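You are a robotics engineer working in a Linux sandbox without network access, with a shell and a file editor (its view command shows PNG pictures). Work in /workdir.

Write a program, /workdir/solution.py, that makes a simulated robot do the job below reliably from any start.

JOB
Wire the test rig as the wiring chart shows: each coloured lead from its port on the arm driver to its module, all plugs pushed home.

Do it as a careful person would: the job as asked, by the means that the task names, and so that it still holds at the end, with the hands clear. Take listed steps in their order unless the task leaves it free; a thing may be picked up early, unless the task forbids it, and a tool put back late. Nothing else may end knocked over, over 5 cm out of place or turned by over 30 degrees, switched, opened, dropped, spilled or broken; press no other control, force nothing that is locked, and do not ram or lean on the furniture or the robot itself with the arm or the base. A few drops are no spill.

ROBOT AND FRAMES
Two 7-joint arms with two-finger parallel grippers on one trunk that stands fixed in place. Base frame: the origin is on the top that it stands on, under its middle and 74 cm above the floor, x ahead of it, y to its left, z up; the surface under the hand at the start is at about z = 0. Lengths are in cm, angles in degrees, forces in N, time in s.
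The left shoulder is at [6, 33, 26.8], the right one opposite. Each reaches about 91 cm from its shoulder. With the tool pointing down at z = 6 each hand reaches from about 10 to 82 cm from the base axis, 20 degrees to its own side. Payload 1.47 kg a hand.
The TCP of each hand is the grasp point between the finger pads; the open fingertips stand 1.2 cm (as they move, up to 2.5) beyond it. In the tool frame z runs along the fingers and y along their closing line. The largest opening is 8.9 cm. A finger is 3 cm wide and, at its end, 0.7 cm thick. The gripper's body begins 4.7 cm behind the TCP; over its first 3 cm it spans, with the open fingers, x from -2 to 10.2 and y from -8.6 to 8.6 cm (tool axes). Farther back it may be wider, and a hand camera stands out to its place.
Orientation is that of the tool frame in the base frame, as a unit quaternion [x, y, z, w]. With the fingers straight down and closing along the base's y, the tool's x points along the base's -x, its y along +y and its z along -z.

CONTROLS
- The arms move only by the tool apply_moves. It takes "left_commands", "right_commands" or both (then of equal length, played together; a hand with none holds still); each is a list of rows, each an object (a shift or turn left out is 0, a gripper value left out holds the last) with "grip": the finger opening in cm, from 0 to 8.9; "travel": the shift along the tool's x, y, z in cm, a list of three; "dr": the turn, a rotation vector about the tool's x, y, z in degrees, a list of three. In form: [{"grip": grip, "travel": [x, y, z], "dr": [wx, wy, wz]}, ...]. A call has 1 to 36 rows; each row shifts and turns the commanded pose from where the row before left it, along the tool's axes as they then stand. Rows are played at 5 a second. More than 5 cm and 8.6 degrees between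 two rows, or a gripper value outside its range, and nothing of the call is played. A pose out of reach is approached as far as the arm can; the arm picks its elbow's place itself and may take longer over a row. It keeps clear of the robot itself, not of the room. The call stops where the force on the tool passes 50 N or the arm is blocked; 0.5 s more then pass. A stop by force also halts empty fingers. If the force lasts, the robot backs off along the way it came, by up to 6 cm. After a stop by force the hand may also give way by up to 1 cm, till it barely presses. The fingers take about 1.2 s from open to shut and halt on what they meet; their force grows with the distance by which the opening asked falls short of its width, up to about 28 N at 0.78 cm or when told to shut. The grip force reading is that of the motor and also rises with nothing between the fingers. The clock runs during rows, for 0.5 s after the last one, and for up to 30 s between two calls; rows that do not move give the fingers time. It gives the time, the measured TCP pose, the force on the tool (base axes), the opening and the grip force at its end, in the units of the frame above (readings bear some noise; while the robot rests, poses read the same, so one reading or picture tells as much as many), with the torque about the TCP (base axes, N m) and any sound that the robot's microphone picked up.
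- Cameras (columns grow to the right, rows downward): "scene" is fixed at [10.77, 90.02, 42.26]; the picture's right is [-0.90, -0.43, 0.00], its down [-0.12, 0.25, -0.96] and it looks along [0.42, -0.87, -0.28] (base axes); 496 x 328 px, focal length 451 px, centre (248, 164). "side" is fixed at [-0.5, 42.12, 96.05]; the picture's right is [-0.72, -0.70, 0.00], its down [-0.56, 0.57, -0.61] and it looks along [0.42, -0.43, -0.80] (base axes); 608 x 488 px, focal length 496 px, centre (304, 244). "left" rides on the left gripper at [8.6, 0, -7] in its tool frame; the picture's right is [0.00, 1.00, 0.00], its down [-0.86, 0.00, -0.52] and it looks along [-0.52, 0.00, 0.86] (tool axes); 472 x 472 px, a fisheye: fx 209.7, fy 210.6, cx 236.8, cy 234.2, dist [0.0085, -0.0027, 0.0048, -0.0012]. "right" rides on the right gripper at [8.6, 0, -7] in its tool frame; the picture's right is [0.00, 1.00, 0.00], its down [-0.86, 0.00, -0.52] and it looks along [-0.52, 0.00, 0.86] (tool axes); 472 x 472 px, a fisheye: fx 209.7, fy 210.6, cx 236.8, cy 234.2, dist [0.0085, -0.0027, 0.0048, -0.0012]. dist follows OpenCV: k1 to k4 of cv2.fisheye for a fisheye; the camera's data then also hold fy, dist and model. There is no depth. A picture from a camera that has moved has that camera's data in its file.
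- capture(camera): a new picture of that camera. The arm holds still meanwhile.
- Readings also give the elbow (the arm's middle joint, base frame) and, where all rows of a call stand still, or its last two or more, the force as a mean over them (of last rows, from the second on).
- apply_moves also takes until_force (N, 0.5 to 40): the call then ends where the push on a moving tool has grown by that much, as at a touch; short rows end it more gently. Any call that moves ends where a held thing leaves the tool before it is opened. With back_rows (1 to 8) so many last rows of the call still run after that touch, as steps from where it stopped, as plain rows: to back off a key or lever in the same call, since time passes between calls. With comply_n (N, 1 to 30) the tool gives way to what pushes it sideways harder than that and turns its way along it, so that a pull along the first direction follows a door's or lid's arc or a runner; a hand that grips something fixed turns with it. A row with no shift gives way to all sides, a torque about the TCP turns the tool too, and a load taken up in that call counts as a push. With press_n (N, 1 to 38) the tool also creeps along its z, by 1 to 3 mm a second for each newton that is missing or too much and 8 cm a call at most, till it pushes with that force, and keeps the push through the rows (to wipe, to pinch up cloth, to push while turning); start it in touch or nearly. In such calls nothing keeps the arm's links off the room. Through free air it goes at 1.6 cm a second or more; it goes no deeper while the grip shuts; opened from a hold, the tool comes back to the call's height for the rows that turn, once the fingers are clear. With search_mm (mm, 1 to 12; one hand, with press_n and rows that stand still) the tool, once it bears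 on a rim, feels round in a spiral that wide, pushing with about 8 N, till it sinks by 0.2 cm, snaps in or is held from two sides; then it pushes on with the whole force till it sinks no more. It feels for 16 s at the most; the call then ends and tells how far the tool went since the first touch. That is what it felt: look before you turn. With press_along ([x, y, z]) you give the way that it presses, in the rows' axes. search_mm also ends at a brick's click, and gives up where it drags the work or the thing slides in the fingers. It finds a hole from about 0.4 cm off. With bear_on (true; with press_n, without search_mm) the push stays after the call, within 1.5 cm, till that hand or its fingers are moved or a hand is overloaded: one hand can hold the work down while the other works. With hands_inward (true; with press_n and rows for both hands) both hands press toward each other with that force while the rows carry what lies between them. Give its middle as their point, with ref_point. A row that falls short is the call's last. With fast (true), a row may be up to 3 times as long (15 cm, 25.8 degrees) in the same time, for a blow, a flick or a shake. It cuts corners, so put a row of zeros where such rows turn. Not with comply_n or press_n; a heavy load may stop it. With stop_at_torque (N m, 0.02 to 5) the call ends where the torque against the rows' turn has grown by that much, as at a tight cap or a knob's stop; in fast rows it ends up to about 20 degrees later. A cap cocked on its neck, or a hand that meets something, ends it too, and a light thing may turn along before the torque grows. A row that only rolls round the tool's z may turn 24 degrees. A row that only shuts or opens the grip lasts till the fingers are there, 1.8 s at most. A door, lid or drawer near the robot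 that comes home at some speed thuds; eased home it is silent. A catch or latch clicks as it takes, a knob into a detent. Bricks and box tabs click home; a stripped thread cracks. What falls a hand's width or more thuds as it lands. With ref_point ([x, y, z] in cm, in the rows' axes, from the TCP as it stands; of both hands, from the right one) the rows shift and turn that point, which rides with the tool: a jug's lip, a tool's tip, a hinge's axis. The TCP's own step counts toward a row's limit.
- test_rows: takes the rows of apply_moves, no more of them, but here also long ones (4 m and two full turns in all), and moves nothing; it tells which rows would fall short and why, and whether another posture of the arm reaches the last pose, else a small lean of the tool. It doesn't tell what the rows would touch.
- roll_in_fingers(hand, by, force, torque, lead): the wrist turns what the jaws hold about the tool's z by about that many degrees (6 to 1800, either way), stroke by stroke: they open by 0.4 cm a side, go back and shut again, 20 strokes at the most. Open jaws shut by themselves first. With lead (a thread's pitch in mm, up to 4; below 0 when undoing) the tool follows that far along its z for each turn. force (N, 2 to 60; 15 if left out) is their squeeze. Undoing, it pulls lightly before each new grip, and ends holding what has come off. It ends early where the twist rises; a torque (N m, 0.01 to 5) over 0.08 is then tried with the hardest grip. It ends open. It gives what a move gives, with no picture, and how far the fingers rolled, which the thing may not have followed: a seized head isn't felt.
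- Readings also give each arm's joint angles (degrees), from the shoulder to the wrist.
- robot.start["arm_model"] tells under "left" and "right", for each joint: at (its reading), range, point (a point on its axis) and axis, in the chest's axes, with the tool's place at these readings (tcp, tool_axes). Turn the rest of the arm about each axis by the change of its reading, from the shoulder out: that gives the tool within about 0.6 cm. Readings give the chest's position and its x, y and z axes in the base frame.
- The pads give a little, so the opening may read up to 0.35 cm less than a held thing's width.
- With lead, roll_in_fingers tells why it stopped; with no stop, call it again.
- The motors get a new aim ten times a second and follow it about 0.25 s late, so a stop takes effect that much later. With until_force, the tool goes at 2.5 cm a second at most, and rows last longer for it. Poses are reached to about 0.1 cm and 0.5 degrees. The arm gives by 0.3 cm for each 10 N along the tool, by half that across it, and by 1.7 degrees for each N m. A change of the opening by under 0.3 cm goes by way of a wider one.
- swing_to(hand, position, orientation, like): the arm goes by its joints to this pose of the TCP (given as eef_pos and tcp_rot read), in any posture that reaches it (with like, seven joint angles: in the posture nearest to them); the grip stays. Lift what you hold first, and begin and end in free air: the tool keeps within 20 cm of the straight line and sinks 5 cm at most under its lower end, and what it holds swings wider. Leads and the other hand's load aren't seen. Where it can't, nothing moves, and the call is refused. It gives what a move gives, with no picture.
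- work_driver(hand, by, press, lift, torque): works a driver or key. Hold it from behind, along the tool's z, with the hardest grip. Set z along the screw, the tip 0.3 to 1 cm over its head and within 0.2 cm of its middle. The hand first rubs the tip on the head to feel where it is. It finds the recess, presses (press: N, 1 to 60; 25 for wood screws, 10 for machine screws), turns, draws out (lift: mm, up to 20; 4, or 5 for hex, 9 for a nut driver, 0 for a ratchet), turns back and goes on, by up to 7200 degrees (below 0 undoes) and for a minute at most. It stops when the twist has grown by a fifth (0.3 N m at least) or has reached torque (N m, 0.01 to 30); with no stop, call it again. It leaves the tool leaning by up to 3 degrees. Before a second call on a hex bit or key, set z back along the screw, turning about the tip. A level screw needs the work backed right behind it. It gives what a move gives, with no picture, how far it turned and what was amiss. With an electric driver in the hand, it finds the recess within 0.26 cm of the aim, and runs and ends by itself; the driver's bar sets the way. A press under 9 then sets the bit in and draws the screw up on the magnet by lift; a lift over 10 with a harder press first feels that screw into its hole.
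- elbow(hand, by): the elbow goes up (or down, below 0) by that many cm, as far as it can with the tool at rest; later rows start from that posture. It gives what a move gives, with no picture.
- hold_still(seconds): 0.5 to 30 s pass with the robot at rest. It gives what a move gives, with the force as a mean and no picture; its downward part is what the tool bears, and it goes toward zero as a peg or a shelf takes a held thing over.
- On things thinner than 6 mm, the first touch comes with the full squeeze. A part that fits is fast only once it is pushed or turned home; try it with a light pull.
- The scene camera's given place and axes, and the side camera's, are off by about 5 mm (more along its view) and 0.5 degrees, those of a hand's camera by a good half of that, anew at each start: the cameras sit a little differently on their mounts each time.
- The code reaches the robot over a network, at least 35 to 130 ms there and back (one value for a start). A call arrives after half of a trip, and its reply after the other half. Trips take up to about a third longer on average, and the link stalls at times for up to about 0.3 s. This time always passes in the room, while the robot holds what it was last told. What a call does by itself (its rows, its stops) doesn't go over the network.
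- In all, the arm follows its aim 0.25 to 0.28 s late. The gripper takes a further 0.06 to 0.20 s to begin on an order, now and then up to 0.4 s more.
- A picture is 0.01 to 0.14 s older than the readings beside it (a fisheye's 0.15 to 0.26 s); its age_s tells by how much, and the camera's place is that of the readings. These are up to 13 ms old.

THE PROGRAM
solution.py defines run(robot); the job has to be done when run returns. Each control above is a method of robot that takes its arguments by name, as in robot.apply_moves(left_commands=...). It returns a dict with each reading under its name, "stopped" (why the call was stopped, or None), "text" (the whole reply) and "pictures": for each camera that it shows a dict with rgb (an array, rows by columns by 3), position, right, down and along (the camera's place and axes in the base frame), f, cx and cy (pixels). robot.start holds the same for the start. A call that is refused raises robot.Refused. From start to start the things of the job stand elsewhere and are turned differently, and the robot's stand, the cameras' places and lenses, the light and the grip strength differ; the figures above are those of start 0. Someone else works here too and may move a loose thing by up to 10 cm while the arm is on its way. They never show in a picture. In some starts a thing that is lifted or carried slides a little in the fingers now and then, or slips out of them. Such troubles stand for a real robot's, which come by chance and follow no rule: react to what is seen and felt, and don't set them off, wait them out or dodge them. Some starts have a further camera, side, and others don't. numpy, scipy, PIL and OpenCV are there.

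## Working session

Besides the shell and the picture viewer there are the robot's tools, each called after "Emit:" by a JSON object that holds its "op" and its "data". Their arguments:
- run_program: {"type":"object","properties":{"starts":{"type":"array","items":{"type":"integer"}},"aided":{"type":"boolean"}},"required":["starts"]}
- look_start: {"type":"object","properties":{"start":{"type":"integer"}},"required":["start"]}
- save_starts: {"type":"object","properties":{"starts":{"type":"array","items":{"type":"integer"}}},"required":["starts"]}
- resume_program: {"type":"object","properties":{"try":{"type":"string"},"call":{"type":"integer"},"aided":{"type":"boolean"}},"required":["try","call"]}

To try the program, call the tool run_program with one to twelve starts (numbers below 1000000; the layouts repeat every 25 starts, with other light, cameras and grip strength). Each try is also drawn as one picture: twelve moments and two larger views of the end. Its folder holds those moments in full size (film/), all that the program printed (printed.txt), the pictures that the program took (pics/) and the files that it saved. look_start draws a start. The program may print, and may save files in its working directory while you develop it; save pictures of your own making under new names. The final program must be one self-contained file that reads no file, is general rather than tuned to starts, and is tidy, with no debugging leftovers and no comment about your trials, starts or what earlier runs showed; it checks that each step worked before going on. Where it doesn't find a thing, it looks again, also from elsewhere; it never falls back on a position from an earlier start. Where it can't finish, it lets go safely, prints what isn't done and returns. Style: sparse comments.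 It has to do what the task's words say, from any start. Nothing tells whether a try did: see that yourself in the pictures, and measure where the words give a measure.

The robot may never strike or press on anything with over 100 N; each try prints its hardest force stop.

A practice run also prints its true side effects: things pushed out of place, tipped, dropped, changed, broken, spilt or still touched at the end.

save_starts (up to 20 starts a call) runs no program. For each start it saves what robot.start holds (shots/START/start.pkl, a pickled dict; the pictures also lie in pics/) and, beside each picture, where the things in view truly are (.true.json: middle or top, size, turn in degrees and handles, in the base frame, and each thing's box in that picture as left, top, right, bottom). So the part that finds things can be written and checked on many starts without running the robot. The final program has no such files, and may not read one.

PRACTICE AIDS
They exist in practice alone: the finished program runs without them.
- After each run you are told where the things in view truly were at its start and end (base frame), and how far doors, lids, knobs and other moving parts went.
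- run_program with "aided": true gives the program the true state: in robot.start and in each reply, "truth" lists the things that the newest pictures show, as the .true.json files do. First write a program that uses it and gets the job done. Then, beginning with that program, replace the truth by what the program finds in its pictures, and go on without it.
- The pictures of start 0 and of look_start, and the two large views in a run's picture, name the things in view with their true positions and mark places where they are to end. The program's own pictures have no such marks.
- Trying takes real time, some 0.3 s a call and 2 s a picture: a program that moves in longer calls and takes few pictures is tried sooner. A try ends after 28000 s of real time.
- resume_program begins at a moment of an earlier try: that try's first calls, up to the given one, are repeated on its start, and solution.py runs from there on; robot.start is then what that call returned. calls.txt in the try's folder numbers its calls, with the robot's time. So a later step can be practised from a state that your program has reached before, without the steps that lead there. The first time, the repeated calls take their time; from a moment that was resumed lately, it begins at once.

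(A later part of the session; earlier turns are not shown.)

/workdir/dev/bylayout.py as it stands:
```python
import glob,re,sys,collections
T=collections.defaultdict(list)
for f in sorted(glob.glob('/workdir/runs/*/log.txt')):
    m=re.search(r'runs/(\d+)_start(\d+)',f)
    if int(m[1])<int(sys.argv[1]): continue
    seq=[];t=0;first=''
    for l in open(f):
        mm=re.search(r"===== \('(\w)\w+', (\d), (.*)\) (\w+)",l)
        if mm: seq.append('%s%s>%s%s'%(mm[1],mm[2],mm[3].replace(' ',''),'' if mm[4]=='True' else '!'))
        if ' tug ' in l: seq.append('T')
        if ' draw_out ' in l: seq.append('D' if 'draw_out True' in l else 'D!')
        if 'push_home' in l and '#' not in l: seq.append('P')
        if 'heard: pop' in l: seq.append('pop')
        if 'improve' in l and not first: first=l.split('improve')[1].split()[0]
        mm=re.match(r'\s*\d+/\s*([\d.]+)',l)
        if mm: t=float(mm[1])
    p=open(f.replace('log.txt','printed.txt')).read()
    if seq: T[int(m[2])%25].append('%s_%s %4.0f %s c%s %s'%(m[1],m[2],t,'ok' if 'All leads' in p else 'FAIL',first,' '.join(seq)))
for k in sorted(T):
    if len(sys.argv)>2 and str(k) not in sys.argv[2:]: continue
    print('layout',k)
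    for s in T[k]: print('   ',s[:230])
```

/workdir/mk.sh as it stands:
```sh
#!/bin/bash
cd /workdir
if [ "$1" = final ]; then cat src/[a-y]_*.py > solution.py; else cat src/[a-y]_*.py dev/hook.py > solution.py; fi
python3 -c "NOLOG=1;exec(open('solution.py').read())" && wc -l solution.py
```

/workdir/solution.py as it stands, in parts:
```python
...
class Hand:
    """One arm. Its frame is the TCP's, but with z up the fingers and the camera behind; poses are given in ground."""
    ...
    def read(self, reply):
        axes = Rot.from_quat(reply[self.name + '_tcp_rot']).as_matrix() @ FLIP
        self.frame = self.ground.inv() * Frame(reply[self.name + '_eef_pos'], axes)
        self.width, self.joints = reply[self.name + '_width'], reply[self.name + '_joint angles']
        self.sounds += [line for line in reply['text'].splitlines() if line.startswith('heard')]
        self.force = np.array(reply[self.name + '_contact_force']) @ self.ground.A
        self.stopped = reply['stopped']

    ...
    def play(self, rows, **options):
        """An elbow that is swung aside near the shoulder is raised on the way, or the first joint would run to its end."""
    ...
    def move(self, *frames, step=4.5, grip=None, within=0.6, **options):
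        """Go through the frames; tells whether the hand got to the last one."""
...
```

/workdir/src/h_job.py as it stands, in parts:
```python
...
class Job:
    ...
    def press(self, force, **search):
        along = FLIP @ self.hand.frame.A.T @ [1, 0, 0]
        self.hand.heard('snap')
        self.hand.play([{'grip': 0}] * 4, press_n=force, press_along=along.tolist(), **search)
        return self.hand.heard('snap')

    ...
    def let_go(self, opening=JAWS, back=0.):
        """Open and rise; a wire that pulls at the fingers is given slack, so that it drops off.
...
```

Emit:
{"op": "resume_program", "data": {"try": "048_start204021", "call": 263, "aided": true}}

```text
start 204021: the program ran to its end; ended at 635 s after 119 calls; force stops 1, the hardest at 56 N; side effects: rig red lead b is still touched; picture: runs/051_start204021/film.png
truly, at the start (base frame, cm): yellow lead middle [26.5, 1.9, 0.5]; yellow plug middle [38.6, 5.7, 0.8], turned -85.0 degrees; yellow plug middle [37.7, -0.8, 0.8], turned -85.0 degrees; red lead middle [25.4, -4.7, 0.4]; red plug middle [37.1, -8.1, 0.8], turned -121.0 degrees; red plug middle [33.2, -14.0, 0.8], turned -124.0 degrees; green lead middle [26.8, 28.5, 0.3]; green plug middle [35.1, 37.5, 0.8], turned -60.0 degrees; green plug middle [38.7, 31.2, 0.8], turned -60.0 degrees; blue lead middle [31.0, 8.2, 0.3]; blue plug middle [38.8, 17.6, 0.8], turned -57.0 degrees; blue plug middle [42.7, 11.5, 0.8], turned -57.0 degrees; rubber pad middle [35.0, -25.8, 1.4], turned -90.0 degrees; thumb nut middle [26.7, -25.8, 1.5], turned -90.0 degrees; clamp plate middle [43.0, -32.0, 2.3], turned -90.0 degrees; vacuum pump middle [35.0, -32.8, 3.8], turned -90.0 degrees
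truly, at the end (base frame, cm): yellow lead middle [37.8, 10.4, 2.8]; yellow plug middle [45.9, 18.9, 4.0], turned -90.0 degrees; yellow plug middle [45.9, -3.3, 4.0], turned -94.0 degrees; red lead middle [38.2, 20.8, 3.5]; red plug middle [45.9, 14.2, 4.0], turned -88.0 degrees; red plug middle [43.9, 36.6, 4.3], turned 90.0 degrees; green lead middle [26.8, 28.5, 0.3]; green plug middle [35.1, 37.5, 0.8], turned -60.0 degrees; green plug middle [38.7, 31.3, 0.8], turned -60.0 degrees; blue lead middle [35.7, 16.3, 1.8]; blue plug middle [45.9, 27.5, 4.0], turned -89.0 degrees; blue plug middle [45.9, 5.1, 4.0], turned -91.0 degrees; folded red t-shirt middle [29.0, 58.8, 3.1], turned -89.0 degrees; folded red t-shirt middle [29.3, 59.2, 1.0], turned -91.0 degrees; relay middle [35.0, -39.0, 2.4], turned -90.0 degrees; vacuum pump middle [35.0, -32.8, 3.8], turned -90.0 degrees
 [-0.8 -0.5 -0.7] 1.59 : [0.66, -0.01, 0.1] heard: snap stops so far: 1, the hardest at 56 N : it sank and bears again, or is held from two sides; the commanded pose is n
[18, 4, 25] [ 1.94 -0.02 -0.24] [-98.  21.] [-4.2 -1.1  0.9] 1.59 : [0.53, 0.0, 0.01] heard: snap stops so far: 1, the hardest at 56 N : the force on the tool changed by as much as was asked; the commanded pose n
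[14, 4] [ 1.99 -0.02 -0.14] [-99.  24.] [-1.7  0.  -0.3] 1.59 : [0.65, 0.0, 0.11] heard: snap stops so far: 1, the hardest at 56 N : it sank and bears again, or is held from two sides; the commanded pose is n
[11, 4] [ 1.95 -0.01 -0.15] [-98.  23.] [-1.5 -0.9  0. ] 1.59 : [0.65, -0.01, 0.06] heard: snap stops so far: 1, the hardest at 56 N : it sank and bears again, or is held from two sides; the commanded pose is n
[24, 8] [ 2.25 -0.05  0.01] [-106.   34.] [-2.9  0.5 -0.3] 1.59 : [0.93, -0.02, 0.18] heard: snap stops so far: 1, the hardest at 56 N : it sank and bears again, or is held from two sides; the commanded pose is n
[24, 8, 28] [ 2.    0.01 -0.19] [-100.   25.] [-1.1 -0.6 -0.2] 1.59 : [0.57, 0.01, 0.1] heard: snap stops so far: 1, the hardest at 56 N : it sank and bears again, or is held from two sides; the commanded pose is n
[18, 4] [ 1.99 -0.03 -0.15] [-99.  26.] [-1.6  0.3 -0.5] 1.59 : [0.62, 0.0, 0.1] heard: snap stops so far: 1, the hardest at 56 N : it sank and bears again, or is held from two sides; the commanded pose is n
[18, 4, 25] [ 1.96 -0.02 -0.2 ] [-98.  23.] [-1.3 -1.2  0. ] 1.59 : [0.47, 0.01, 0.05] heard: snap stops so far: 1, the hardest at 56 N : it sank and bears again, or is held from two sides; the commanded pose is n
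[14, 4] [ 1.92  0.   -0.2 ] [-98.  21.] [-1.8 -0.8  0. ] 1.59 : [0.45, -0.02, 0.0] heard: snap stops so far: 1, the hardest at 56 N : it sank and bears again, or is held from two sides; the commanded pose is n
[11, 4] [ 1.92 -0.02 -0.16] [-97.  21.] [-3.5 -0.6  0.7] 1.59 : [0.46, 0.0, 0.02] heard: snap stops so far: 1, the hardest at 56 N : it sank and bears again, or is held from two sides; the commanded pose is n
[24, 8] [ 2.17 -0.02  0.1 ] [-103.   32.] [-0.1 -0.9 -0.7] 1.59 : [0.73, -0.03, 0.25] heard: snap stops so far: 1, the hardest at 56 N : it sank and bears again, or is held from two sides; the commanded pose is n
[24, 8, 28] [ 1.98 -0.01 -0.08] [-98.  25.] [-1.8 -0.1  0.9] 1.59 : [0.54, 0.01, 0.08] heard: snap stops so far: 1, the hardest at 56 N : it sank and bears again, or is held from two sides; the commanded pose is n
```

```bash
cd /workdir; cp final_v3.py solution.py; md5sum solution.py
```

```text
690da9bcebe9c70502253bc62641255d  solution.py
```

```bash
cd /workdir; sed -e 's/; the commanded.*//' runs/051_start204021/printed.txt | cut -c1-190 | head -8; grep -n "press" src_old*/h_job.py | grep -E "force, search|self.press\(" | head -20
```

```text
start [43.67 36.54  6.21] 10.7 [60.2, -7.6, -69.7, 156.2, -17.3, 16.6, -174.0]
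[18, 4] [ 2.2  -0.03 -0.2 ] [-111.   30.] [-5.3 -0.7  1.2] 1.59 : [1.18, -0.02, -0.09] heard: snap stops so far: 1, the hardest at 56 N : the force on the tool passed its limit at 56 N (the 
[18, 4, 25] [ 2.   -0.03 -0.35] [-101.   24.] [-1.8  0.1  1.4] 1.59 : [0.87, -0.01, -0.07] heard: snap stops so far: 1, the hardest at 56 N : the force on the tool changed by as much as was 
[14, 4] [ 2.   -0.06 -0.34] [-100.   25.] [-1.  -0.2 -0.2] 1.59 : [0.87, -0.01, -0.08] heard: snap stops so far: 1, the hardest at 56 N : it sank and bears again, or is held from two sides
[11, 4] [ 1.97 -0.03 -0.3 ] [-100.   22.] [-0.5 -0.9 -0.7] 1.59 : [0.79, 0.0, -0.07] heard: snap stops so far: 1, the hardest at 56 N : it sank and bears again, or is held from two sides
[24, 8] [ 2.   -0.02 -0.26] [-100.   24.] [-0.6 -0.8  0.1] 1.59 : [0.89, 0.03, -0.12] heard: snap stops so far: 1, the hardest at 56 N : it sank and bears again, or is held from two sides
[24, 8, 28] [ 1.97 -0.02 -0.24] [-99.  23.] [-1.6  0.1  0. ] 1.59 : [0.66, 0.01, 0.06] heard: snap stops so far: 1, the hardest at 56 N : the force on the tool changed by as much as was aske
[18, 4] [ 2.   -0.03 -0.19] [-100.   25.] [-0.8 -0.5 -0.7] 1.59 : [0.66, -0.01, 0.1] heard: snap stops so far: 1, the hardest at 56 N : it sank and bears again, or is held from two sides
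src_old3/h_job.py:252:            snapped = self.press(force, search_mm=search)
src_old3/h_job.py:267:        done = self.press(20) or self.holding() and (self.hand.frame * self.held).o[0] > -0.2
src_old4/h_job.py:273:            if self.press(force, search_mm=search):
src_old4/h_job.py:288:        done = self.press(20) or self.holding() and (self.hand.frame * self.held).o[0] > -0.2
src_old5/h_job.py:274:            if self.press(force, search_mm=search):
src_old5/h_job.py:289:        done = self.press(20) or self.holding() and (self.hand.frame * self.held).o[0] > -0.2
src_old6/h_job.py:265:            if self.press(force, search_mm=search):
src_old6/h_job.py:280:        done = self.press(20) or self.holding() and (self.hand.frame * self.held).o[0] > -0.2
src_old7/h_job.py:271:            if self.press(force, search_mm=search):
src_old7/h_job.py:286:        done = self.press(20) or self.holding() and (self.hand.frame * self.held).o[0] > -0.2
src_old8/h_job.py:272:            if self.press(force, search_mm=search):
src_old8/h_job.py:287:        done = self.press(20) or self.holding() and (self.hand.frame * self.held).o[0] > -0.2
```

```bash
cd /workdir; cp -r src src_old9; python3 - <<'P'
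s=open('src/h_job.py').read()
a="self.hand.play([{'grip': 0}] * 4, press_n=force, press_along=along.tolist(), **search)"
assert a in s
open('src/h_job.py','w').write(s.replace(a,"self.hand.play([{'grip': 0}] * 4, press_n=force, press_along=along.tolist(), until_force=force + 7, **search)"))
P
cat > dev/x_press2.py <<'P'


def run(robot):
    hand = Hand(robot, 'left')
    job, start = Job(hand, {}), hand.frame
    print('start', start.o.round(2), round(start.pitch, 1), hand.joints)
    for force, search in [(18, dict(search_mm=4)), (24, dict(search_mm=8)), (20, {})] * 2 + [(18, dict(search_mm=4))]:
        hand.move(hand.frame + [-0.5, 0, 0], step=0.3) if hand.frame is not start else None
        hand.move(start, step=0.3, within=0.06) if hand.frame is not start else None
        snap = job.press(force, **search)
        print(force, search, 'snap', snap, (hand.frame.o - start.o).round(2), np.round(hand.joints)[[2, 5]], hand.force.round(1), (hand.stopped or '')[:75])
    job.let_go(back=0.9)
P
cat src/[a-y]_*.py dev/x_press2.py > solution.py
```

```text
(no output)
```

Emit:
{"op": "resume_program", "data": {"try": "048_start204021", "call": 263, "aided": true}}

```text
start 204021: the program ran to its end; ended at 509 s after 41 calls; force stops 0; side effects: none; picture: runs/052_start204021/film.png
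truly, at the start (base frame, cm): yellow lead middle [26.5, 1.9, 0.5]; yellow plug middle [38.6, 5.7, 0.8], turned -85.0 degrees; yellow plug middle [37.7, -0.8, 0.8], turned -85.0 degrees; red lead middle [25.4, -4.7, 0.4]; red plug middle [37.1, -8.1, 0.8], turned -121.0 degrees; red plug middle [33.2, -14.0, 0.8], turned -124.0 degrees; green lead middle [26.8, 28.5, 0.3]; green plug middle [35.1, 37.5, 0.8], turned -60.0 degrees; green plug middle [38.7, 31.2, 0.8], turned -60.0 degrees; blue lead middle [31.0, 8.2, 0.3]; blue plug middle [38.8, 17.6, 0.8], turned -57.0 degrees; blue plug middle [42.7, 11.5, 0.8], turned -57.0 degrees; rubber pad middle [35.0, -25.8, 1.4], turned -90.0 degrees; thumb nut middle [26.7, -25.8, 1.5], turned -90.0 degrees; clamp plate middle [43.0, -32.0, 2.3], turned -90.0 degrees; vacuum pump middle [35.0, -32.8, 3.8], turned -90.0 degrees
truly, at the end (base frame, cm): yellow lead middle [37.8, 10.4, 2.8]; yellow plug middle [45.9, 18.9, 4.0], turned -89.0 degrees; yellow plug middle [45.9, -3.3, 4.0], turned -94.0 degrees; red lead middle [39.1, 20.8, 3.4]; red plug middle [45.9, 14.2, 4.0], turned -88.0 degrees; red plug middle [45.9, 36.4, 4.0], turned 93.0 degrees; green lead middle [26.8, 28.5, 0.3]; green plug middle [35.1, 37.5, 0.8], turned -60.0 degrees; green plug middle [38.7, 31.3, 0.8], turned -60.0 degrees; blue lead middle [35.7, 16.3, 1.9]; blue plug middle [45.9, 27.5, 4.0], turned -90.0 degrees; blue plug middle [45.9, 5.1, 4.0], turned -91.0 degrees; folded red t-shirt middle [29.0, 58.8, 3.1], turned -89.0 degrees; folded red t-shirt middle [29.3, 59.2, 1.0], turned -91.0 degrees; relay middle [35.0, -39.0, 2.4], turned -90.0 degrees; vacuum pump middle [35.0, -32.8, 3.8], turned -90.0 degrees
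start [43.67 36.54  6.21] 10.7 [60.2, -7.6, -69.7, 156.2, -17.3, 16.6, -174.0]
18 {'search_mm': 4} snap 1 [ 1.53 -0.02 -0.15] [-92.  18.] [ 6.1 -0.5 -9.7] stopped in row 4 (left hand): the force on the tool changed by as much as w
24 {'search_mm': 8} snap 1 [ 1.69  0.01 -0.1 ] [-96.  23.] [-2.9 -1.4  0.9] stopped in row 4 (left hand): it sank and bears again, or is held from two 
20 {} snap 1 [ 1.64 -0.02 -0.16] [-95.  20.] [-7.6  0.1 -1. ] 
18 {'search_mm': 4} snap 1 [ 1.69 -0.01 -0.22] [-96.  20.] [-1.2  0.6 -1.8] stopped in row 4 (left hand): the force on the tool changed by as much as w
24 {'search_mm': 8} snap 1 [ 1.79 -0.02 -0.16] [-98.  24.] [-1.8 -0.9  1. ] stopped in row 4 (left hand): it sank and bears again, or is held from two 
20 {} snap 1 [ 1.73 -0.05 -0.24] [-96.  19.] [-9.7 -0.1  2.3] 
18 {'search_mm': 4} snap 1 [ 1.76 -0.01 -0.15] [-97.  22.] [-1.8 -1.  -0.4] stopped in row 4 (left hand): it sank and bears again, or is held from two
```

```bash
cd /workdir; cp final_v3.py solution.py; md5sum solution.py; grep -n -E "press|LIMIT|passed its" runs/038_start721/log.txt | cut -c1-200 | head -24; awk '$2>455 && $2<466' runs/038_start721/calls.txt | tr '\n' ';'; head -3 runs/038_start721/calls.txt; ls runs/038_start721 runs/*start721 -d
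```

```text
690da9bcebe9c70502253bc62641255d  solution.py
3: 388/455.2 press 1 hand (-2.30 24.49 6.61 y0 p17.5) [  76  -31  -92  152  -73   26 -134] w=1.64 
7: 408/464.6       # left ['the left tool went since the first touch: [0.78, -0.01, 0.22]', 'heard: snap', 'stopped in row 4 (left hand): the force on the tool passed its limit at 50 N (the readings a
8: 408/464.6 press 1 hand (-2.21 24.49 6.63 y-0 p18.2) [  71   -9  -84  157  -37    7 -159] w=1.64 
12: 430/475.3 press 1 hand (-2.22 24.51 6.63 y0 p18.3) [  76  -32  -92  152  -75   26 -132] w=1.64 
16: 455/486.4       # left ['the left tool went since the first touch: [0.54, 0.02, 0.0]', 'heard: snap', 'stopped in row 4 (left hand): the force on the tool passed its limit at 51 N (the readings ar
17: 455/486.4 press 1 hand (-2.23 24.52 6.51 y0 p19.5) [  62   -5  -73  160  -16    3 -175] w=1.64 
21: 478/496.7 press 1 hand (-2.23 24.49 6.53 y-0 p18.5) [  76  -20  -93  154  -66   16 -137] w=1.64 
25: 497/507.9       # left ['the left tool went since the first touch: [0.54, 0.0, 0.24]', 'heard: snap', 'stopped in row 4 (left hand): the force on the tool passed its limit at 50 N (the readings ar
26: 497/507.9 press 1 hand (-2.25 24.50 6.69 y0 p19.3) [  58   -5  -69  160  -18    4 -173] w=1.64 
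30: 519/520.4 press 1 hand (-2.21 24.48 6.70 y-0 p18.5) [  76  -41  -91  152  -82   35 -129] w=1.64 
34: 537/531.5       # left ['the left tool went since the first touch: [0.66, 0.03, 0.27]', 'heard: snap', 'stopped in row 4 (left hand): the force on the tool passed its limit at 56 N (the readings a
35: 537/531.5 press 1 hand (-2.18 24.54 6.81 y0 p17.4) [  62   -7  -72  158  -17    7 -175] w=1.64 
39: 559/544.9 press 1 hand (-2.23 24.50 6.77 y-0 p18.6) [  75  -33  -92  152  -76   26 -132] w=1.64 
43: 578/557.0       # left ['the left tool went since the first touch: [0.88, -0.03, 0.51]', 'heard: snap', 'stopped in row 4 (left hand): the force on the tool passed its limit at 50 N (the readings 
44: 578/557.0 press 1 hand (-2.18 24.51 6.86 y-0 p17.4) [  64   -7  -75  158  -26    8 -167] w=1.64 
228 455.2 s apply_moves;229 456.5 s apply_moves;230 457.8 s elbow;231 458.6 s apply_moves;232 459.7 s apply_moves;233 460.6 s elbow;234 461.4 s apply_moves;235 464.6 s apply_moves;1 3.2 s apply_moves
2 3.9 s apply_moves
3 10.6 s swing_to
runs/036_start721
runs/037_start721
runs/038_start721
runs/038_start721
runs/039_start721
```

```bash
cd /workdir; ./mk.sh
```

```text
1548 solution.py
```

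Emit:
{"op": "run_program", "data": {"starts": [721,496,896,921,904,913,915,922], "aided": true}}

```text
start 721: the program ran to its end; ended at 586 s after 335 calls; force stops 0; side effects: none; picture: runs/053_start721/film.png
truly, at the start (base frame, cm): yellow lead middle [26.5, 1.9, 0.5]; yellow plug middle [38.6, 5.7, 0.8], turned -85.0 degrees; yellow plug middle [37.7, -0.8, 0.8], turned -85.0 degrees; red lead middle [25.4, -4.7, 0.4]; red plug middle [37.1, -8.1, 0.8], turned -121.0 degrees; red plug middle [33.2, -14.0, 0.8], turned -125.0 degrees; green lead middle [26.8, 28.5, 0.3]; green plug middle [35.1, 37.5, 0.8], turned -60.0 degrees; green plug middle [38.7, 31.2, 0.8], turned -60.0 degrees; blue lead middle [31.0, 8.1, 0.3]; blue plug middle [38.8, 17.6, 0.8], turned -57.0 degrees; blue plug middle [42.7, 11.5, 0.8], turned -57.0 degrees; folded red t-shirt middle [29.0, 58.8, 3.1], turned -89.0 degrees; folded red t-shirt middle [29.3, 59.2, 1.0], turned -91.0 degrees; rubber pad middle [35.0, -25.8, 1.4], turned -90.0 degrees; clamp plate middle [43.0, -32.0, 2.3], turned -90.0 degrees
truly, at the end (base frame, cm): yellow lead middle [37.8, 10.3, 2.6]; yellow plug middle [45.9, 18.9, 4.0], turned -89.0 degrees; yellow plug middle [45.9, -3.4, 4.0], turned -93.0 degrees; red lead middle [39.2, 20.8, 3.1]; red plug middle [45.9, 14.2, 4.0], turned -88.0 degrees; red plug middle [46.0, 36.4, 4.0], turned 92.0 degrees; green lead middle [36.9, -1.3, 3.0]; green plug middle [46.0, -12.5, 4.1], turned -90.0 degrees; green plug middle [46.0, 9.7, 4.0], turned -90.0 degrees; blue lead middle [35.8, 16.3, 1.7]; blue plug middle [45.9, 27.5, 4.0], turned -90.0 degrees; blue plug middle [46.0, 5.1, 4.0], turned -90.0 degrees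; relay middle [35.0, -39.0, 2.4], turned -90.0 degrees; vacuum pump middle [35.0, -32.8, 3.8], turned -90.0 degrees; thumb nut middle [26.7, -38.2, 1.5], turned -90.0 degrees; pump chassis middle [31.0, -57.0, 4.1], turned -90.0 degrees
All leads are plugged in as the chart shows.

start 496: the program ran to its end; ended at 515 s after 284 calls; force stops 0; side effects: none; picture: runs/053_start496/film.png
truly, at the start (base frame, cm): yellow lead middle [26.5, 1.9, 0.5]; yellow plug middle [38.6, 5.7, 0.8], turned -85.0 degrees; yellow plug middle [37.7, -0.8, 0.8], turned -85.0 degrees; red lead middle [25.4, -4.7, 0.4]; red plug middle [37.1, -8.1, 0.8], turned -121.0 degrees; red plug middle [33.2, -14.0, 0.8], turned -124.0 degrees; green lead middle [26.8, 28.5, 0.3]; green plug middle [35.1, 37.5, 0.8], turned -60.0 degrees; green plug middle [38.7, 31.2, 0.8], turned -60.0 degrees; blue lead middle [31.0, 8.2, 0.3]; blue plug middle [38.8, 17.6, 0.8], turned -57.0 degrees; blue plug middle [42.7, 11.5, 0.8], turned -57.0 degrees; rubber pad middle [35.0, -25.8, 1.4], turned -90.0 degrees; clamp plate middle [43.0, -32.0, 2.3], turned -90.0 degrees; thumb nut middle [26.7, -25.8, 1.5], turned -90.0 degrees; vacuum pump middle [35.0, -32.8, 3.8], turned -90.0 degrees
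truly, at the end (base frame, cm): yellow lead middle [37.8, 10.4, 2.7]; yellow plug middle [45.9, 18.9, 3.9], turned -90.0 degrees; yellow plug middle [45.9, -3.4, 4.0], turned -94.0 degrees; red lead middle [39.5, 20.5, 3.4]; red plug middle [46.0, 14.3, 4.0], turned -89.0 degrees; red plug middle [45.9, 36.4, 4.0], turned -86.0 degrees; green lead middle [36.8, -1.3, 3.0]; green plug middle [46.0, -12.5, 4.1], turned -90.0 degrees; green plug middle [46.0, 9.7, 4.0], turned -90.0 degrees; blue lead middle [35.8, 16.4, 1.8]; blue plug middle [45.9, 27.5, 4.0], turned -90.0 degrees; blue plug middle [45.9, 5.1, 4.0], turned -90.0 degrees; relay middle [35.0, -39.0, 2.4], turned -90.0 degrees; vacuum pump middle [35.0, -32.8, 3.8], turned -90.0 degrees; thumb nut middle [26.7, -38.2, 1.5], turned -90.0 degrees; pump chassis middle [31.0, -57.0, 4.1], turned -90.0 degrees
All leads are plugged in as the chart shows.

start 896: the program ran to its end; ended at 554 s after 294 calls; force stops 0; side effects: none; picture: runs/053_start896/film.png
truly, at the start (base frame, cm): yellow lead middle [26.5, 1.9, 0.5]; yellow plug middle [38.6, 5.7, 0.8], turned -85.0 degrees; yellow plug middle [37.7, -0.8, 0.8], turned -85.0 degrees; red lead middle [25.4, -4.7, 0.4]; red plug middle [37.1, -8.1, 0.8], turned -121.0 degrees; red plug middle [33.2, -14.0, 0.8], turned -124.0 degrees; green lead middle [26.8, 28.5, 0.3]; green plug middle [35.1, 37.5, 0.8], turned -60.0 degrees; green plug middle [38.7, 31.2, 0.8], turned -60.0 degrees; blue lead middle [31.0, 8.2, 0.3]; blue plug middle [38.8, 17.6, 0.8], turned -57.0 degrees; blue plug middle [42.7, 11.5, 0.8], turned -57.0 degrees; folded red t-shirt middle [29.0, 58.8, 3.1], turned -89.0 degrees; folded red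 t-shirt middle [29.3, 59.2, 1.0], turned -91.0 degrees; rubber pad middle [35.0, -25.8, 1.4], turned -90.0 degrees; thumb nut middle [26.7, -25.8, 1.5], turned -90.0 degrees
truly, at the end (base frame, cm): yellow lead middle [37.6, 10.1, 2.8]; yellow plug middle [45.9, 18.9, 3.9], turned -89.0 degrees; yellow plug middle [46.0, -3.4, 4.0], turned -93.0 degrees; red lead middle [39.3, 20.3, 3.3]; red plug middle [45.9, 14.2, 4.0], turned -87.0 degrees; red plug middle [45.9, 36.3, 4.0], turned -89.0 degrees; green lead middle [36.8, -1.3, 3.0]; green plug middle [46.0, -12.5, 4.1], turned -90.0 degrees; green plug middle [45.9, 9.7, 4.0], turned -90.0 degrees; blue lead middle [35.8, 16.4, 1.8]; blue plug middle [45.9, 27.5, 4.0], turned -90.0 degrees; blue plug middle [45.9, 5.1, 4.0], turned -91.0 degrees; relay middle [35.0, -39.0, 2.4], turned -90.0 degrees; vacuum pump middle [35.0, -32.8, 3.8], turned -90.0 degrees; thumb nut middle [26.7, -38.2, 1.5], turned -90.0 degrees; pump chassis middle [31.0, -57.0, 4.1], turned -90.0 degrees
All leads are plugged in as the chart shows.

start 921: the program ran to its end; ended at 602 s after 334 calls; force stops 0; side effects: none; picture: runs/053_start921/film.png
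truly, at the start (base frame, cm): yellow lead middle [26.5, 1.9, 0.5]; yellow plug middle [38.6, 5.7, 0.8], turned -85.0 degrees; yellow plug middle [37.7, -0.8, 0.8], turned -85.0 degrees; red lead middle [25.4, -4.7, 0.4]; red plug middle [37.1, -8.1, 0.8], turned -121.0 degrees; red plug middle [33.2, -14.0, 0.8], turned -124.0 degrees; green lead middle [26.8, 28.5, 0.3]; green plug middle [35.1, 37.5, 0.8], turned -60.0 degrees; green plug middle [38.7, 31.2, 0.8], turned -60.0 degrees; blue lead middle [31.0, 8.2, 0.3]; blue plug middle [38.8, 17.6, 0.8], turned -57.0 degrees; blue plug middle [42.7, 11.5, 0.8], turned -57.0 degrees; folded red t-shirt middle [29.0, 58.8, 3.1], turned -89.0 degrees; folded red t-shirt middle [29.3, 59.2, 1.0], turned -91.0 degrees; rubber pad middle [35.0, -25.8, 1.4], turned -90.0 degrees; clamp plate middle [43.0, -32.0, 2.3], turned -90.0 degrees
truly, at the end (base frame, cm): yellow lead middle [37.9, 10.4, 2.7]; yellow plug middle [45.9, 18.9, 4.0], turned -89.0 degrees; yellow plug middle [45.9, -3.4, 4.0], turned -93.0 degrees; red lead middle [39.8, 20.4, 3.4]; red plug middle [45.9, 14.2, 4.0], turned -88.0 degrees; red plug middle [45.9, 36.4, 4.0], turned -87.0 degrees; green lead middle [36.9, -1.3, 3.0]; green plug middle [46.0, -12.5, 4.1], turned -90.0 degrees; green plug middle [46.0, 9.7, 4.0], turned -89.0 degrees; blue lead middle [35.8, 16.4, 1.7]; blue plug middle [45.9, 27.5, 4.0], turned -90.0 degrees; blue plug middle [45.9, 5.1, 4.0], turned -91.0 degrees; relay middle [35.0, -39.0, 2.4], turned -90.0 degrees; vacuum pump middle [35.0, -32.8, 3.8], turned -90.0 degrees; thumb nut middle [26.7, -38.2, 1.5], turned -90.0 degrees; clamp plate middle [43.0, -32.0, 2.3], turned -90.0 degrees
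All leads are plugged in as the chart shows.

start 904: the program ran to its end; ended at 519 s after 286 calls; force stops 0; side effects: none; picture: runs/053_start904/film.png
truly, at the start (base frame, cm): yellow lead middle [28.7, -1.9, 0.3]; yellow plug middle [38.6, 5.4, 0.8], turned -71.0 degrees; yellow plug middle [40.8, -1.5, 0.8], turned -71.0 degrees; red lead middle [22.0, -6.6, 0.4]; red plug middle [34.0, -8.8, 0.8], turned -116.0 degrees; red plug middle [30.7, -15.3, 0.8], turned -119.0 degrees; green lead middle [23.6, 32.9, 0.3]; green plug middle [35.8, 32.8, 0.8], turned -108.0 degrees; green plug middle [33.6, 25.9, 0.8], turned -108.0 degrees; blue lead middle [29.3, 20.5, 0.3]; blue plug middle [41.4, 19.1, 0.8], turned -113.0 degrees; blue plug middle [38.6, 12.5, 0.8], turned -113.0 degrees; folded red t-shirt middle [29.0, 53.8, 3.1], turned -89.0 degrees; folded red t-shirt middle [29.3, 54.2, 1.0], turned -91.0 degrees; rubber pad middle [35.0, -30.8, 1.4], turned -90.0 degrees; thumb nut middle [26.7, -30.8, 1.5], turned -90.0 degrees
truly, at the end (base frame, cm): yellow lead middle [35.8, 2.7, 1.8]; yellow plug middle [46.0, 13.9, 4.0], turned -90.0 degrees; yellow plug middle [45.9, -8.5, 4.0], turned -90.0 degrees; red lead middle [35.7, 20.3, 2.1]; red plug middle [45.9, 31.5, 4.1], turned -90.0 degrees; red plug middle [46.0, 9.3, 4.0], turned -90.0 degrees; green lead middle [36.5, -6.2, 3.5]; green plug middle [46.0, -17.5, 4.1], turned -90.0 degrees; green plug middle [46.0, 4.7, 4.0], turned -90.0 degrees; blue lead middle [35.7, 11.4, 2.0]; blue plug middle [45.9, 22.5, 4.0], turned -90.0 degrees; blue plug middle [45.9, 0.1, 4.0], turned -90.0 degrees; relay middle [35.0, -44.0, 2.4], turned -90.0 degrees; vacuum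 pump middle [35.0, -37.8, 3.8], turned -90.0 degrees; clamp plate middle [43.0, -37.0, 2.3], turned -90.0 degrees; thumb nut middle [26.7, -43.2, 1.5], turned -90.0 degrees
All leads are plugged in as the chart shows.

start 913: the program ran to its end; ended at 613 s after 339 calls; force stops 0; side effects: none; picture: runs/053_start913/film.png
truly, at the start (base frame, cm): yellow lead middle [20.1, -3.1, 0.3]; yellow plug middle [29.6, 4.3, 0.8], turned -66.0 degrees; yellow plug middle [32.5, -2.3, 0.8], turned -66.0 degrees; red lead middle [16.9, -16.9, 0.3]; red plug middle [24.0, -6.9, 0.8], turned -53.0 degrees; red plug middle [28.4, -12.7, 0.8], turned -53.0 degrees; green lead middle [10.0, 15.2, 0.4]; green plug middle [20.0, 21.7, 0.8], turned -78.0 degrees; green plug middle [22.5, 14.8, 0.8], turned -74.0 degrees; blue lead middle [19.0, 15.3, 0.3]; blue plug middle [31.0, 17.0, 0.8], turned -98.0 degrees; blue plug middle [30.1, 9.9, 0.8], turned -99.0 degrees; folded red t-shirt middle [19.0, 53.8, 3.1], turned -89.0 degrees; folded red t-shirt middle [19.3, 54.2, 1.0], turned -91.0 degrees
truly, at the end (base frame, cm): yellow lead middle [25.9, 3.1, 1.9]; yellow plug middle [35.9, 13.9, 4.1], turned -90.0 degrees; yellow plug middle [36.0, -8.5, 4.0], turned -90.0 degrees; red lead middle [26.5, 20.2, 3.7]; red plug middle [35.9, 9.3, 4.1], turned -91.0 degrees; red plug middle [35.9, 31.5, 4.1], turned -90.0 degrees; green lead middle [26.9, -6.4, 3.6]; green plug middle [36.0, -17.5, 4.1], turned -91.0 degrees; green plug middle [36.0, 4.7, 4.0], turned -90.0 degrees; blue lead middle [25.7, 11.6, 2.0]; blue plug middle [35.9, 22.5, 4.1], turned -90.0 degrees; blue plug middle [35.9, 0.1, 4.0], turned -91.0 degrees; leaflet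 middle [50.9, -62.0, 15.4], turned -90.0 degrees; clamp plate middle [33.0, -37.0, 2.3], turned -90.0 degrees; relay middle [25.0, -44.0, 2.4], turned -90.0 degrees; vacuum pump middle [25.0, -37.8, 3.8], turned -90.0 degrees
All leads are plugged in as the chart shows.

start 915: the program ran to its end; ended at 547 s after 294 calls; force stops 0; side effects: none; picture: runs/053_start915/film.png
truly, at the start (base frame, cm): yellow lead middle [26.9, 3.4, 0.4]; yellow plug middle [37.0, 10.3, 0.8], turned -71.0 degrees; yellow plug middle [39.2, 3.1, 0.8], turned -75.0 degrees; red lead middle [28.4, -16.7, 0.3]; red plug middle [37.6, -9.0, 0.8], turned -64.0 degrees; red plug middle [40.7, -15.5, 0.8], turned -64.0 degrees; green lead middle [26.6, 31.0, 0.3]; green plug middle [36.3, 38.5, 0.8], turned -70.0 degrees; green plug middle [38.8, 31.7, 0.8], turned -70.0 degrees; blue lead middle [33.5, 14.1, 0.3]; blue plug middle [41.6, 23.4, 0.8], turned -57.0 degrees; blue plug middle [45.2, 17.2, 0.8], turned -57.0 degrees; rubber pad middle [35.0, -25.8, 1.4], turned -90.0 degrees; thumb nut middle [26.7, -25.8, 1.5], turned -90.0 degrees; clamp plate middle [43.0, -32.0, 2.3], turned -90.0 degrees; vacuum pump middle [35.0, -32.8, 3.8], turned -90.0 degrees
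truly, at the end (base frame, cm): yellow lead middle [35.8, 7.8, 2.0]; yellow plug middle [45.9, 18.9, 4.1], turned -90.0 degrees; yellow plug middle [46.0, -3.5, 4.0], turned -90.0 degrees; red lead middle [37.6, 22.0, 4.2]; red plug middle [45.9, 14.3, 4.0], turned -89.0 degrees; red plug middle [45.9, 36.5, 4.1], turned -89.0 degrees; green lead middle [38.0, 1.9, 4.7]; green plug middle [46.0, -12.4, 4.0], turned -91.0 degrees; green plug middle [45.9, 9.7, 4.0], turned -90.0 degrees; blue lead middle [35.7, 16.1, 2.0]; blue plug middle [45.9, 27.5, 4.0], turned -89.0 degrees; blue plug middle [45.9, 5.1, 4.1], turned -91.0 degrees; relay middle [35.0, -39.0, 2.4], turned -90.0 degrees; vacuum pump middle [35.0, -32.8, 3.8], turned -90.0 degrees; thumb nut middle [26.7, -38.2, 1.5], turned -90.0 degrees; pump chassis middle [31.0, -57.0, 4.1], turned -90.0 degrees
All leads are plugged in as the chart shows.

start 922: the program ran to its end; ended at 625 s after 335 calls; force stops 0; side effects: none; picture: runs/053_start922/film.png
truly, at the start (base frame, cm): yellow lead middle [32.2, 10.7, 0.4]; yellow plug middle [43.3, 16.2, 0.8], turned -86.0 degrees; yellow plug middle [43.8, 9.0, 0.8], turned -86.0 degrees; red lead middle [23.5, -2.1, 0.3]; red plug middle [34.1, 4.0, 0.8], turned -77.0 degrees; red plug middle [35.7, -3.0, 0.8], turned -77.0 degrees; green lead middle [23.0, 40.6, 0.3]; green plug middle [35.2, 41.3, 0.8], turned -104.0 degrees; green plug middle [33.5, 34.3, 0.8], turned -104.0 degrees; blue lead middle [24.3, 9.8, 0.3]; blue plug middle [34.4, 16.8, 0.8], turned -72.0 degrees; blue plug middle [36.5, 9.9, 0.8], turned -72.0 degrees; rubber pad middle [35.0, -20.8, 1.4], turned -90.0 degrees; folded red t-shirt middle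 [29.0, 63.8, 3.1], turned -89.0 degrees; thumb nut middle [26.7, -20.8, 1.5], turned -90.0 degrees; folded red t-shirt middle [29.3, 64.2, 1.0], turned -91.0 degrees
truly, at the end (base frame, cm): yellow lead middle [35.9, 11.7, 1.8]; yellow plug middle [45.9, 23.9, 4.0], turned -89.0 degrees; yellow plug middle [45.9, 1.5, 4.0], turned -91.0 degrees; red lead middle [36.6, 30.3, 3.1]; red plug middle [45.9, 19.3, 3.9], turned -90.0 degrees; red plug middle [45.9, 41.5, 4.1], turned -90.0 degrees; green lead middle [36.9, 3.8, 3.3]; green plug middle [46.0, -7.5, 4.0], turned -90.0 degrees; green plug middle [45.9, 14.7, 4.1], turned -90.0 degrees; blue lead middle [36.0, 21.4, 2.0]; blue plug middle [45.9, 32.5, 4.0], turned -89.0 degrees; blue plug middle [45.9, 10.2, 4.0], turned -92.0 degrees; relay middle [35.0, -34.0, 2.4], turned -90.0 degrees; pump chassis middle [31.0, -52.0, 4.1], turned -90.0 degrees; leaflet middle [60.9, -52.0, 15.4], turned -90.0 degrees; vacuum pump middle [35.0, -27.8, 3.8], turned -90.0 degrees
All leads are plugged in as the chart shows.
```

```bash
cd /workdir; cp final_v3.py solution.py; python3 dev/bylayout.py 53; cat > dev/presses.py <<'P'
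import glob,re,sys,numpy as np
for lo,hi in ((34,44),(53,99)):
    R=[];D=[]
    for f in sorted(glob.glob('/workdir/runs/*/log.txt')):
        b=int(f.split('/')[-2][:3])
        if not lo<=b<=hi or b in(37,38,40,41,42): continue
        txt=open(f).read()
        for l in txt.splitlines():
            if 'first touch' in l: R.append(['snap' in l,'FORCE' in l,'passed its' in l])
        last=txt[txt.rfind('__init__ S'):]
        D+=[float(x) for x in re.findall(r'\d \(([-\d.]+) [-\d.]+ [-\d.]+ y',last[:700])]
    R=np.array(R);print(lo,hi,len(R),'presses: snap, guard, limit',R.sum(0),'final depths',np.percentile(D,[0,5,50,95]).round(2))
P
python3 dev/presses.py
```

```text
layout 4
    053_904  514 ok c16.8 r0>(-19.5,7) b1>1 y1>6 b0>5 y0>2 r1>3 g1>4 g0>7 r0>0
layout 13
    053_913  608 ok c18.4 y1>6 g0>(-19.5,-11)! g0>(-19.5,-11) b0>5 b1>1 y0>2 g1>(-19.5,7) r0>3 r1>0 g1>7 g0>4
layout 15
    053_915  542 ok c17.3 b1>1 y0>6 b0>5 y1>2 g0>4 g1>7 r1>(-15,-24.5) r0>3 r1>0
layout 21
    053_496  510 ok c21.8 y1>6 b1>1 y0>2 b0>5 r1>3 r0>(-5,11) r0>0 g1>4 g0>7
    053_721  582 ok c18.3 y0>6 b0>1 y1>2 b1>5 r0>3 r1>(-5,11) r1>0! r1>0! r1>0 g0>4 g1>7
    053_896  549 ok c21.8 y1>6 b0>1 y0>2 b1>5 r0>3 r1>(-5,11) r1>0 g1>4 g0>7
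    053_921  598 ok c21.8 y1>6 b1>1 y0>2 b0>5 r0>3 r1>(-5,11) T r1>0! r1>0 g0>4 g1>7
layout 22
    053_922  620 ok c19.0 r1>(-19.5,7) y1>6 b1>1 y0>2 b0>5 r0>(-19.5,-20) g1>4 g0>7 r1>3 r0>0
34 44 492 presses: snap, guard, limit [488   0   0] final depths [-0.15 -0.02  0.04  0.09]
53 99 64 presses: snap, guard, limit [64  2  0] final depths [-0.03 -0.01  0.04  0.09]
```

```bash
cd /workdir; ./mk.sh final; diff solution.py final_v3.py; cp solution.py final_v4.py; md5sum solution.py; python3 -c "
print([s%25 for s in (2021,3018,4012,5020,6019,7008,8000,9003,11007,12010,13016,14023)])"
```

```text
1480 solution.py
1327c1327
<         self.hand.play([{'grip': 0}] * 4, press_n=force, press_along=along.tolist(), until_force=force + 7, **search)
---
>         self.hand.play([{'grip': 0}] * 4, press_n=force, press_along=along.tolist(), **search)
38b2f9d5f7179eb4f4f2ea9b65c4df62  solution.py
[21, 18, 12, 20, 19, 8, 0, 3, 7, 10, 16, 23]
```

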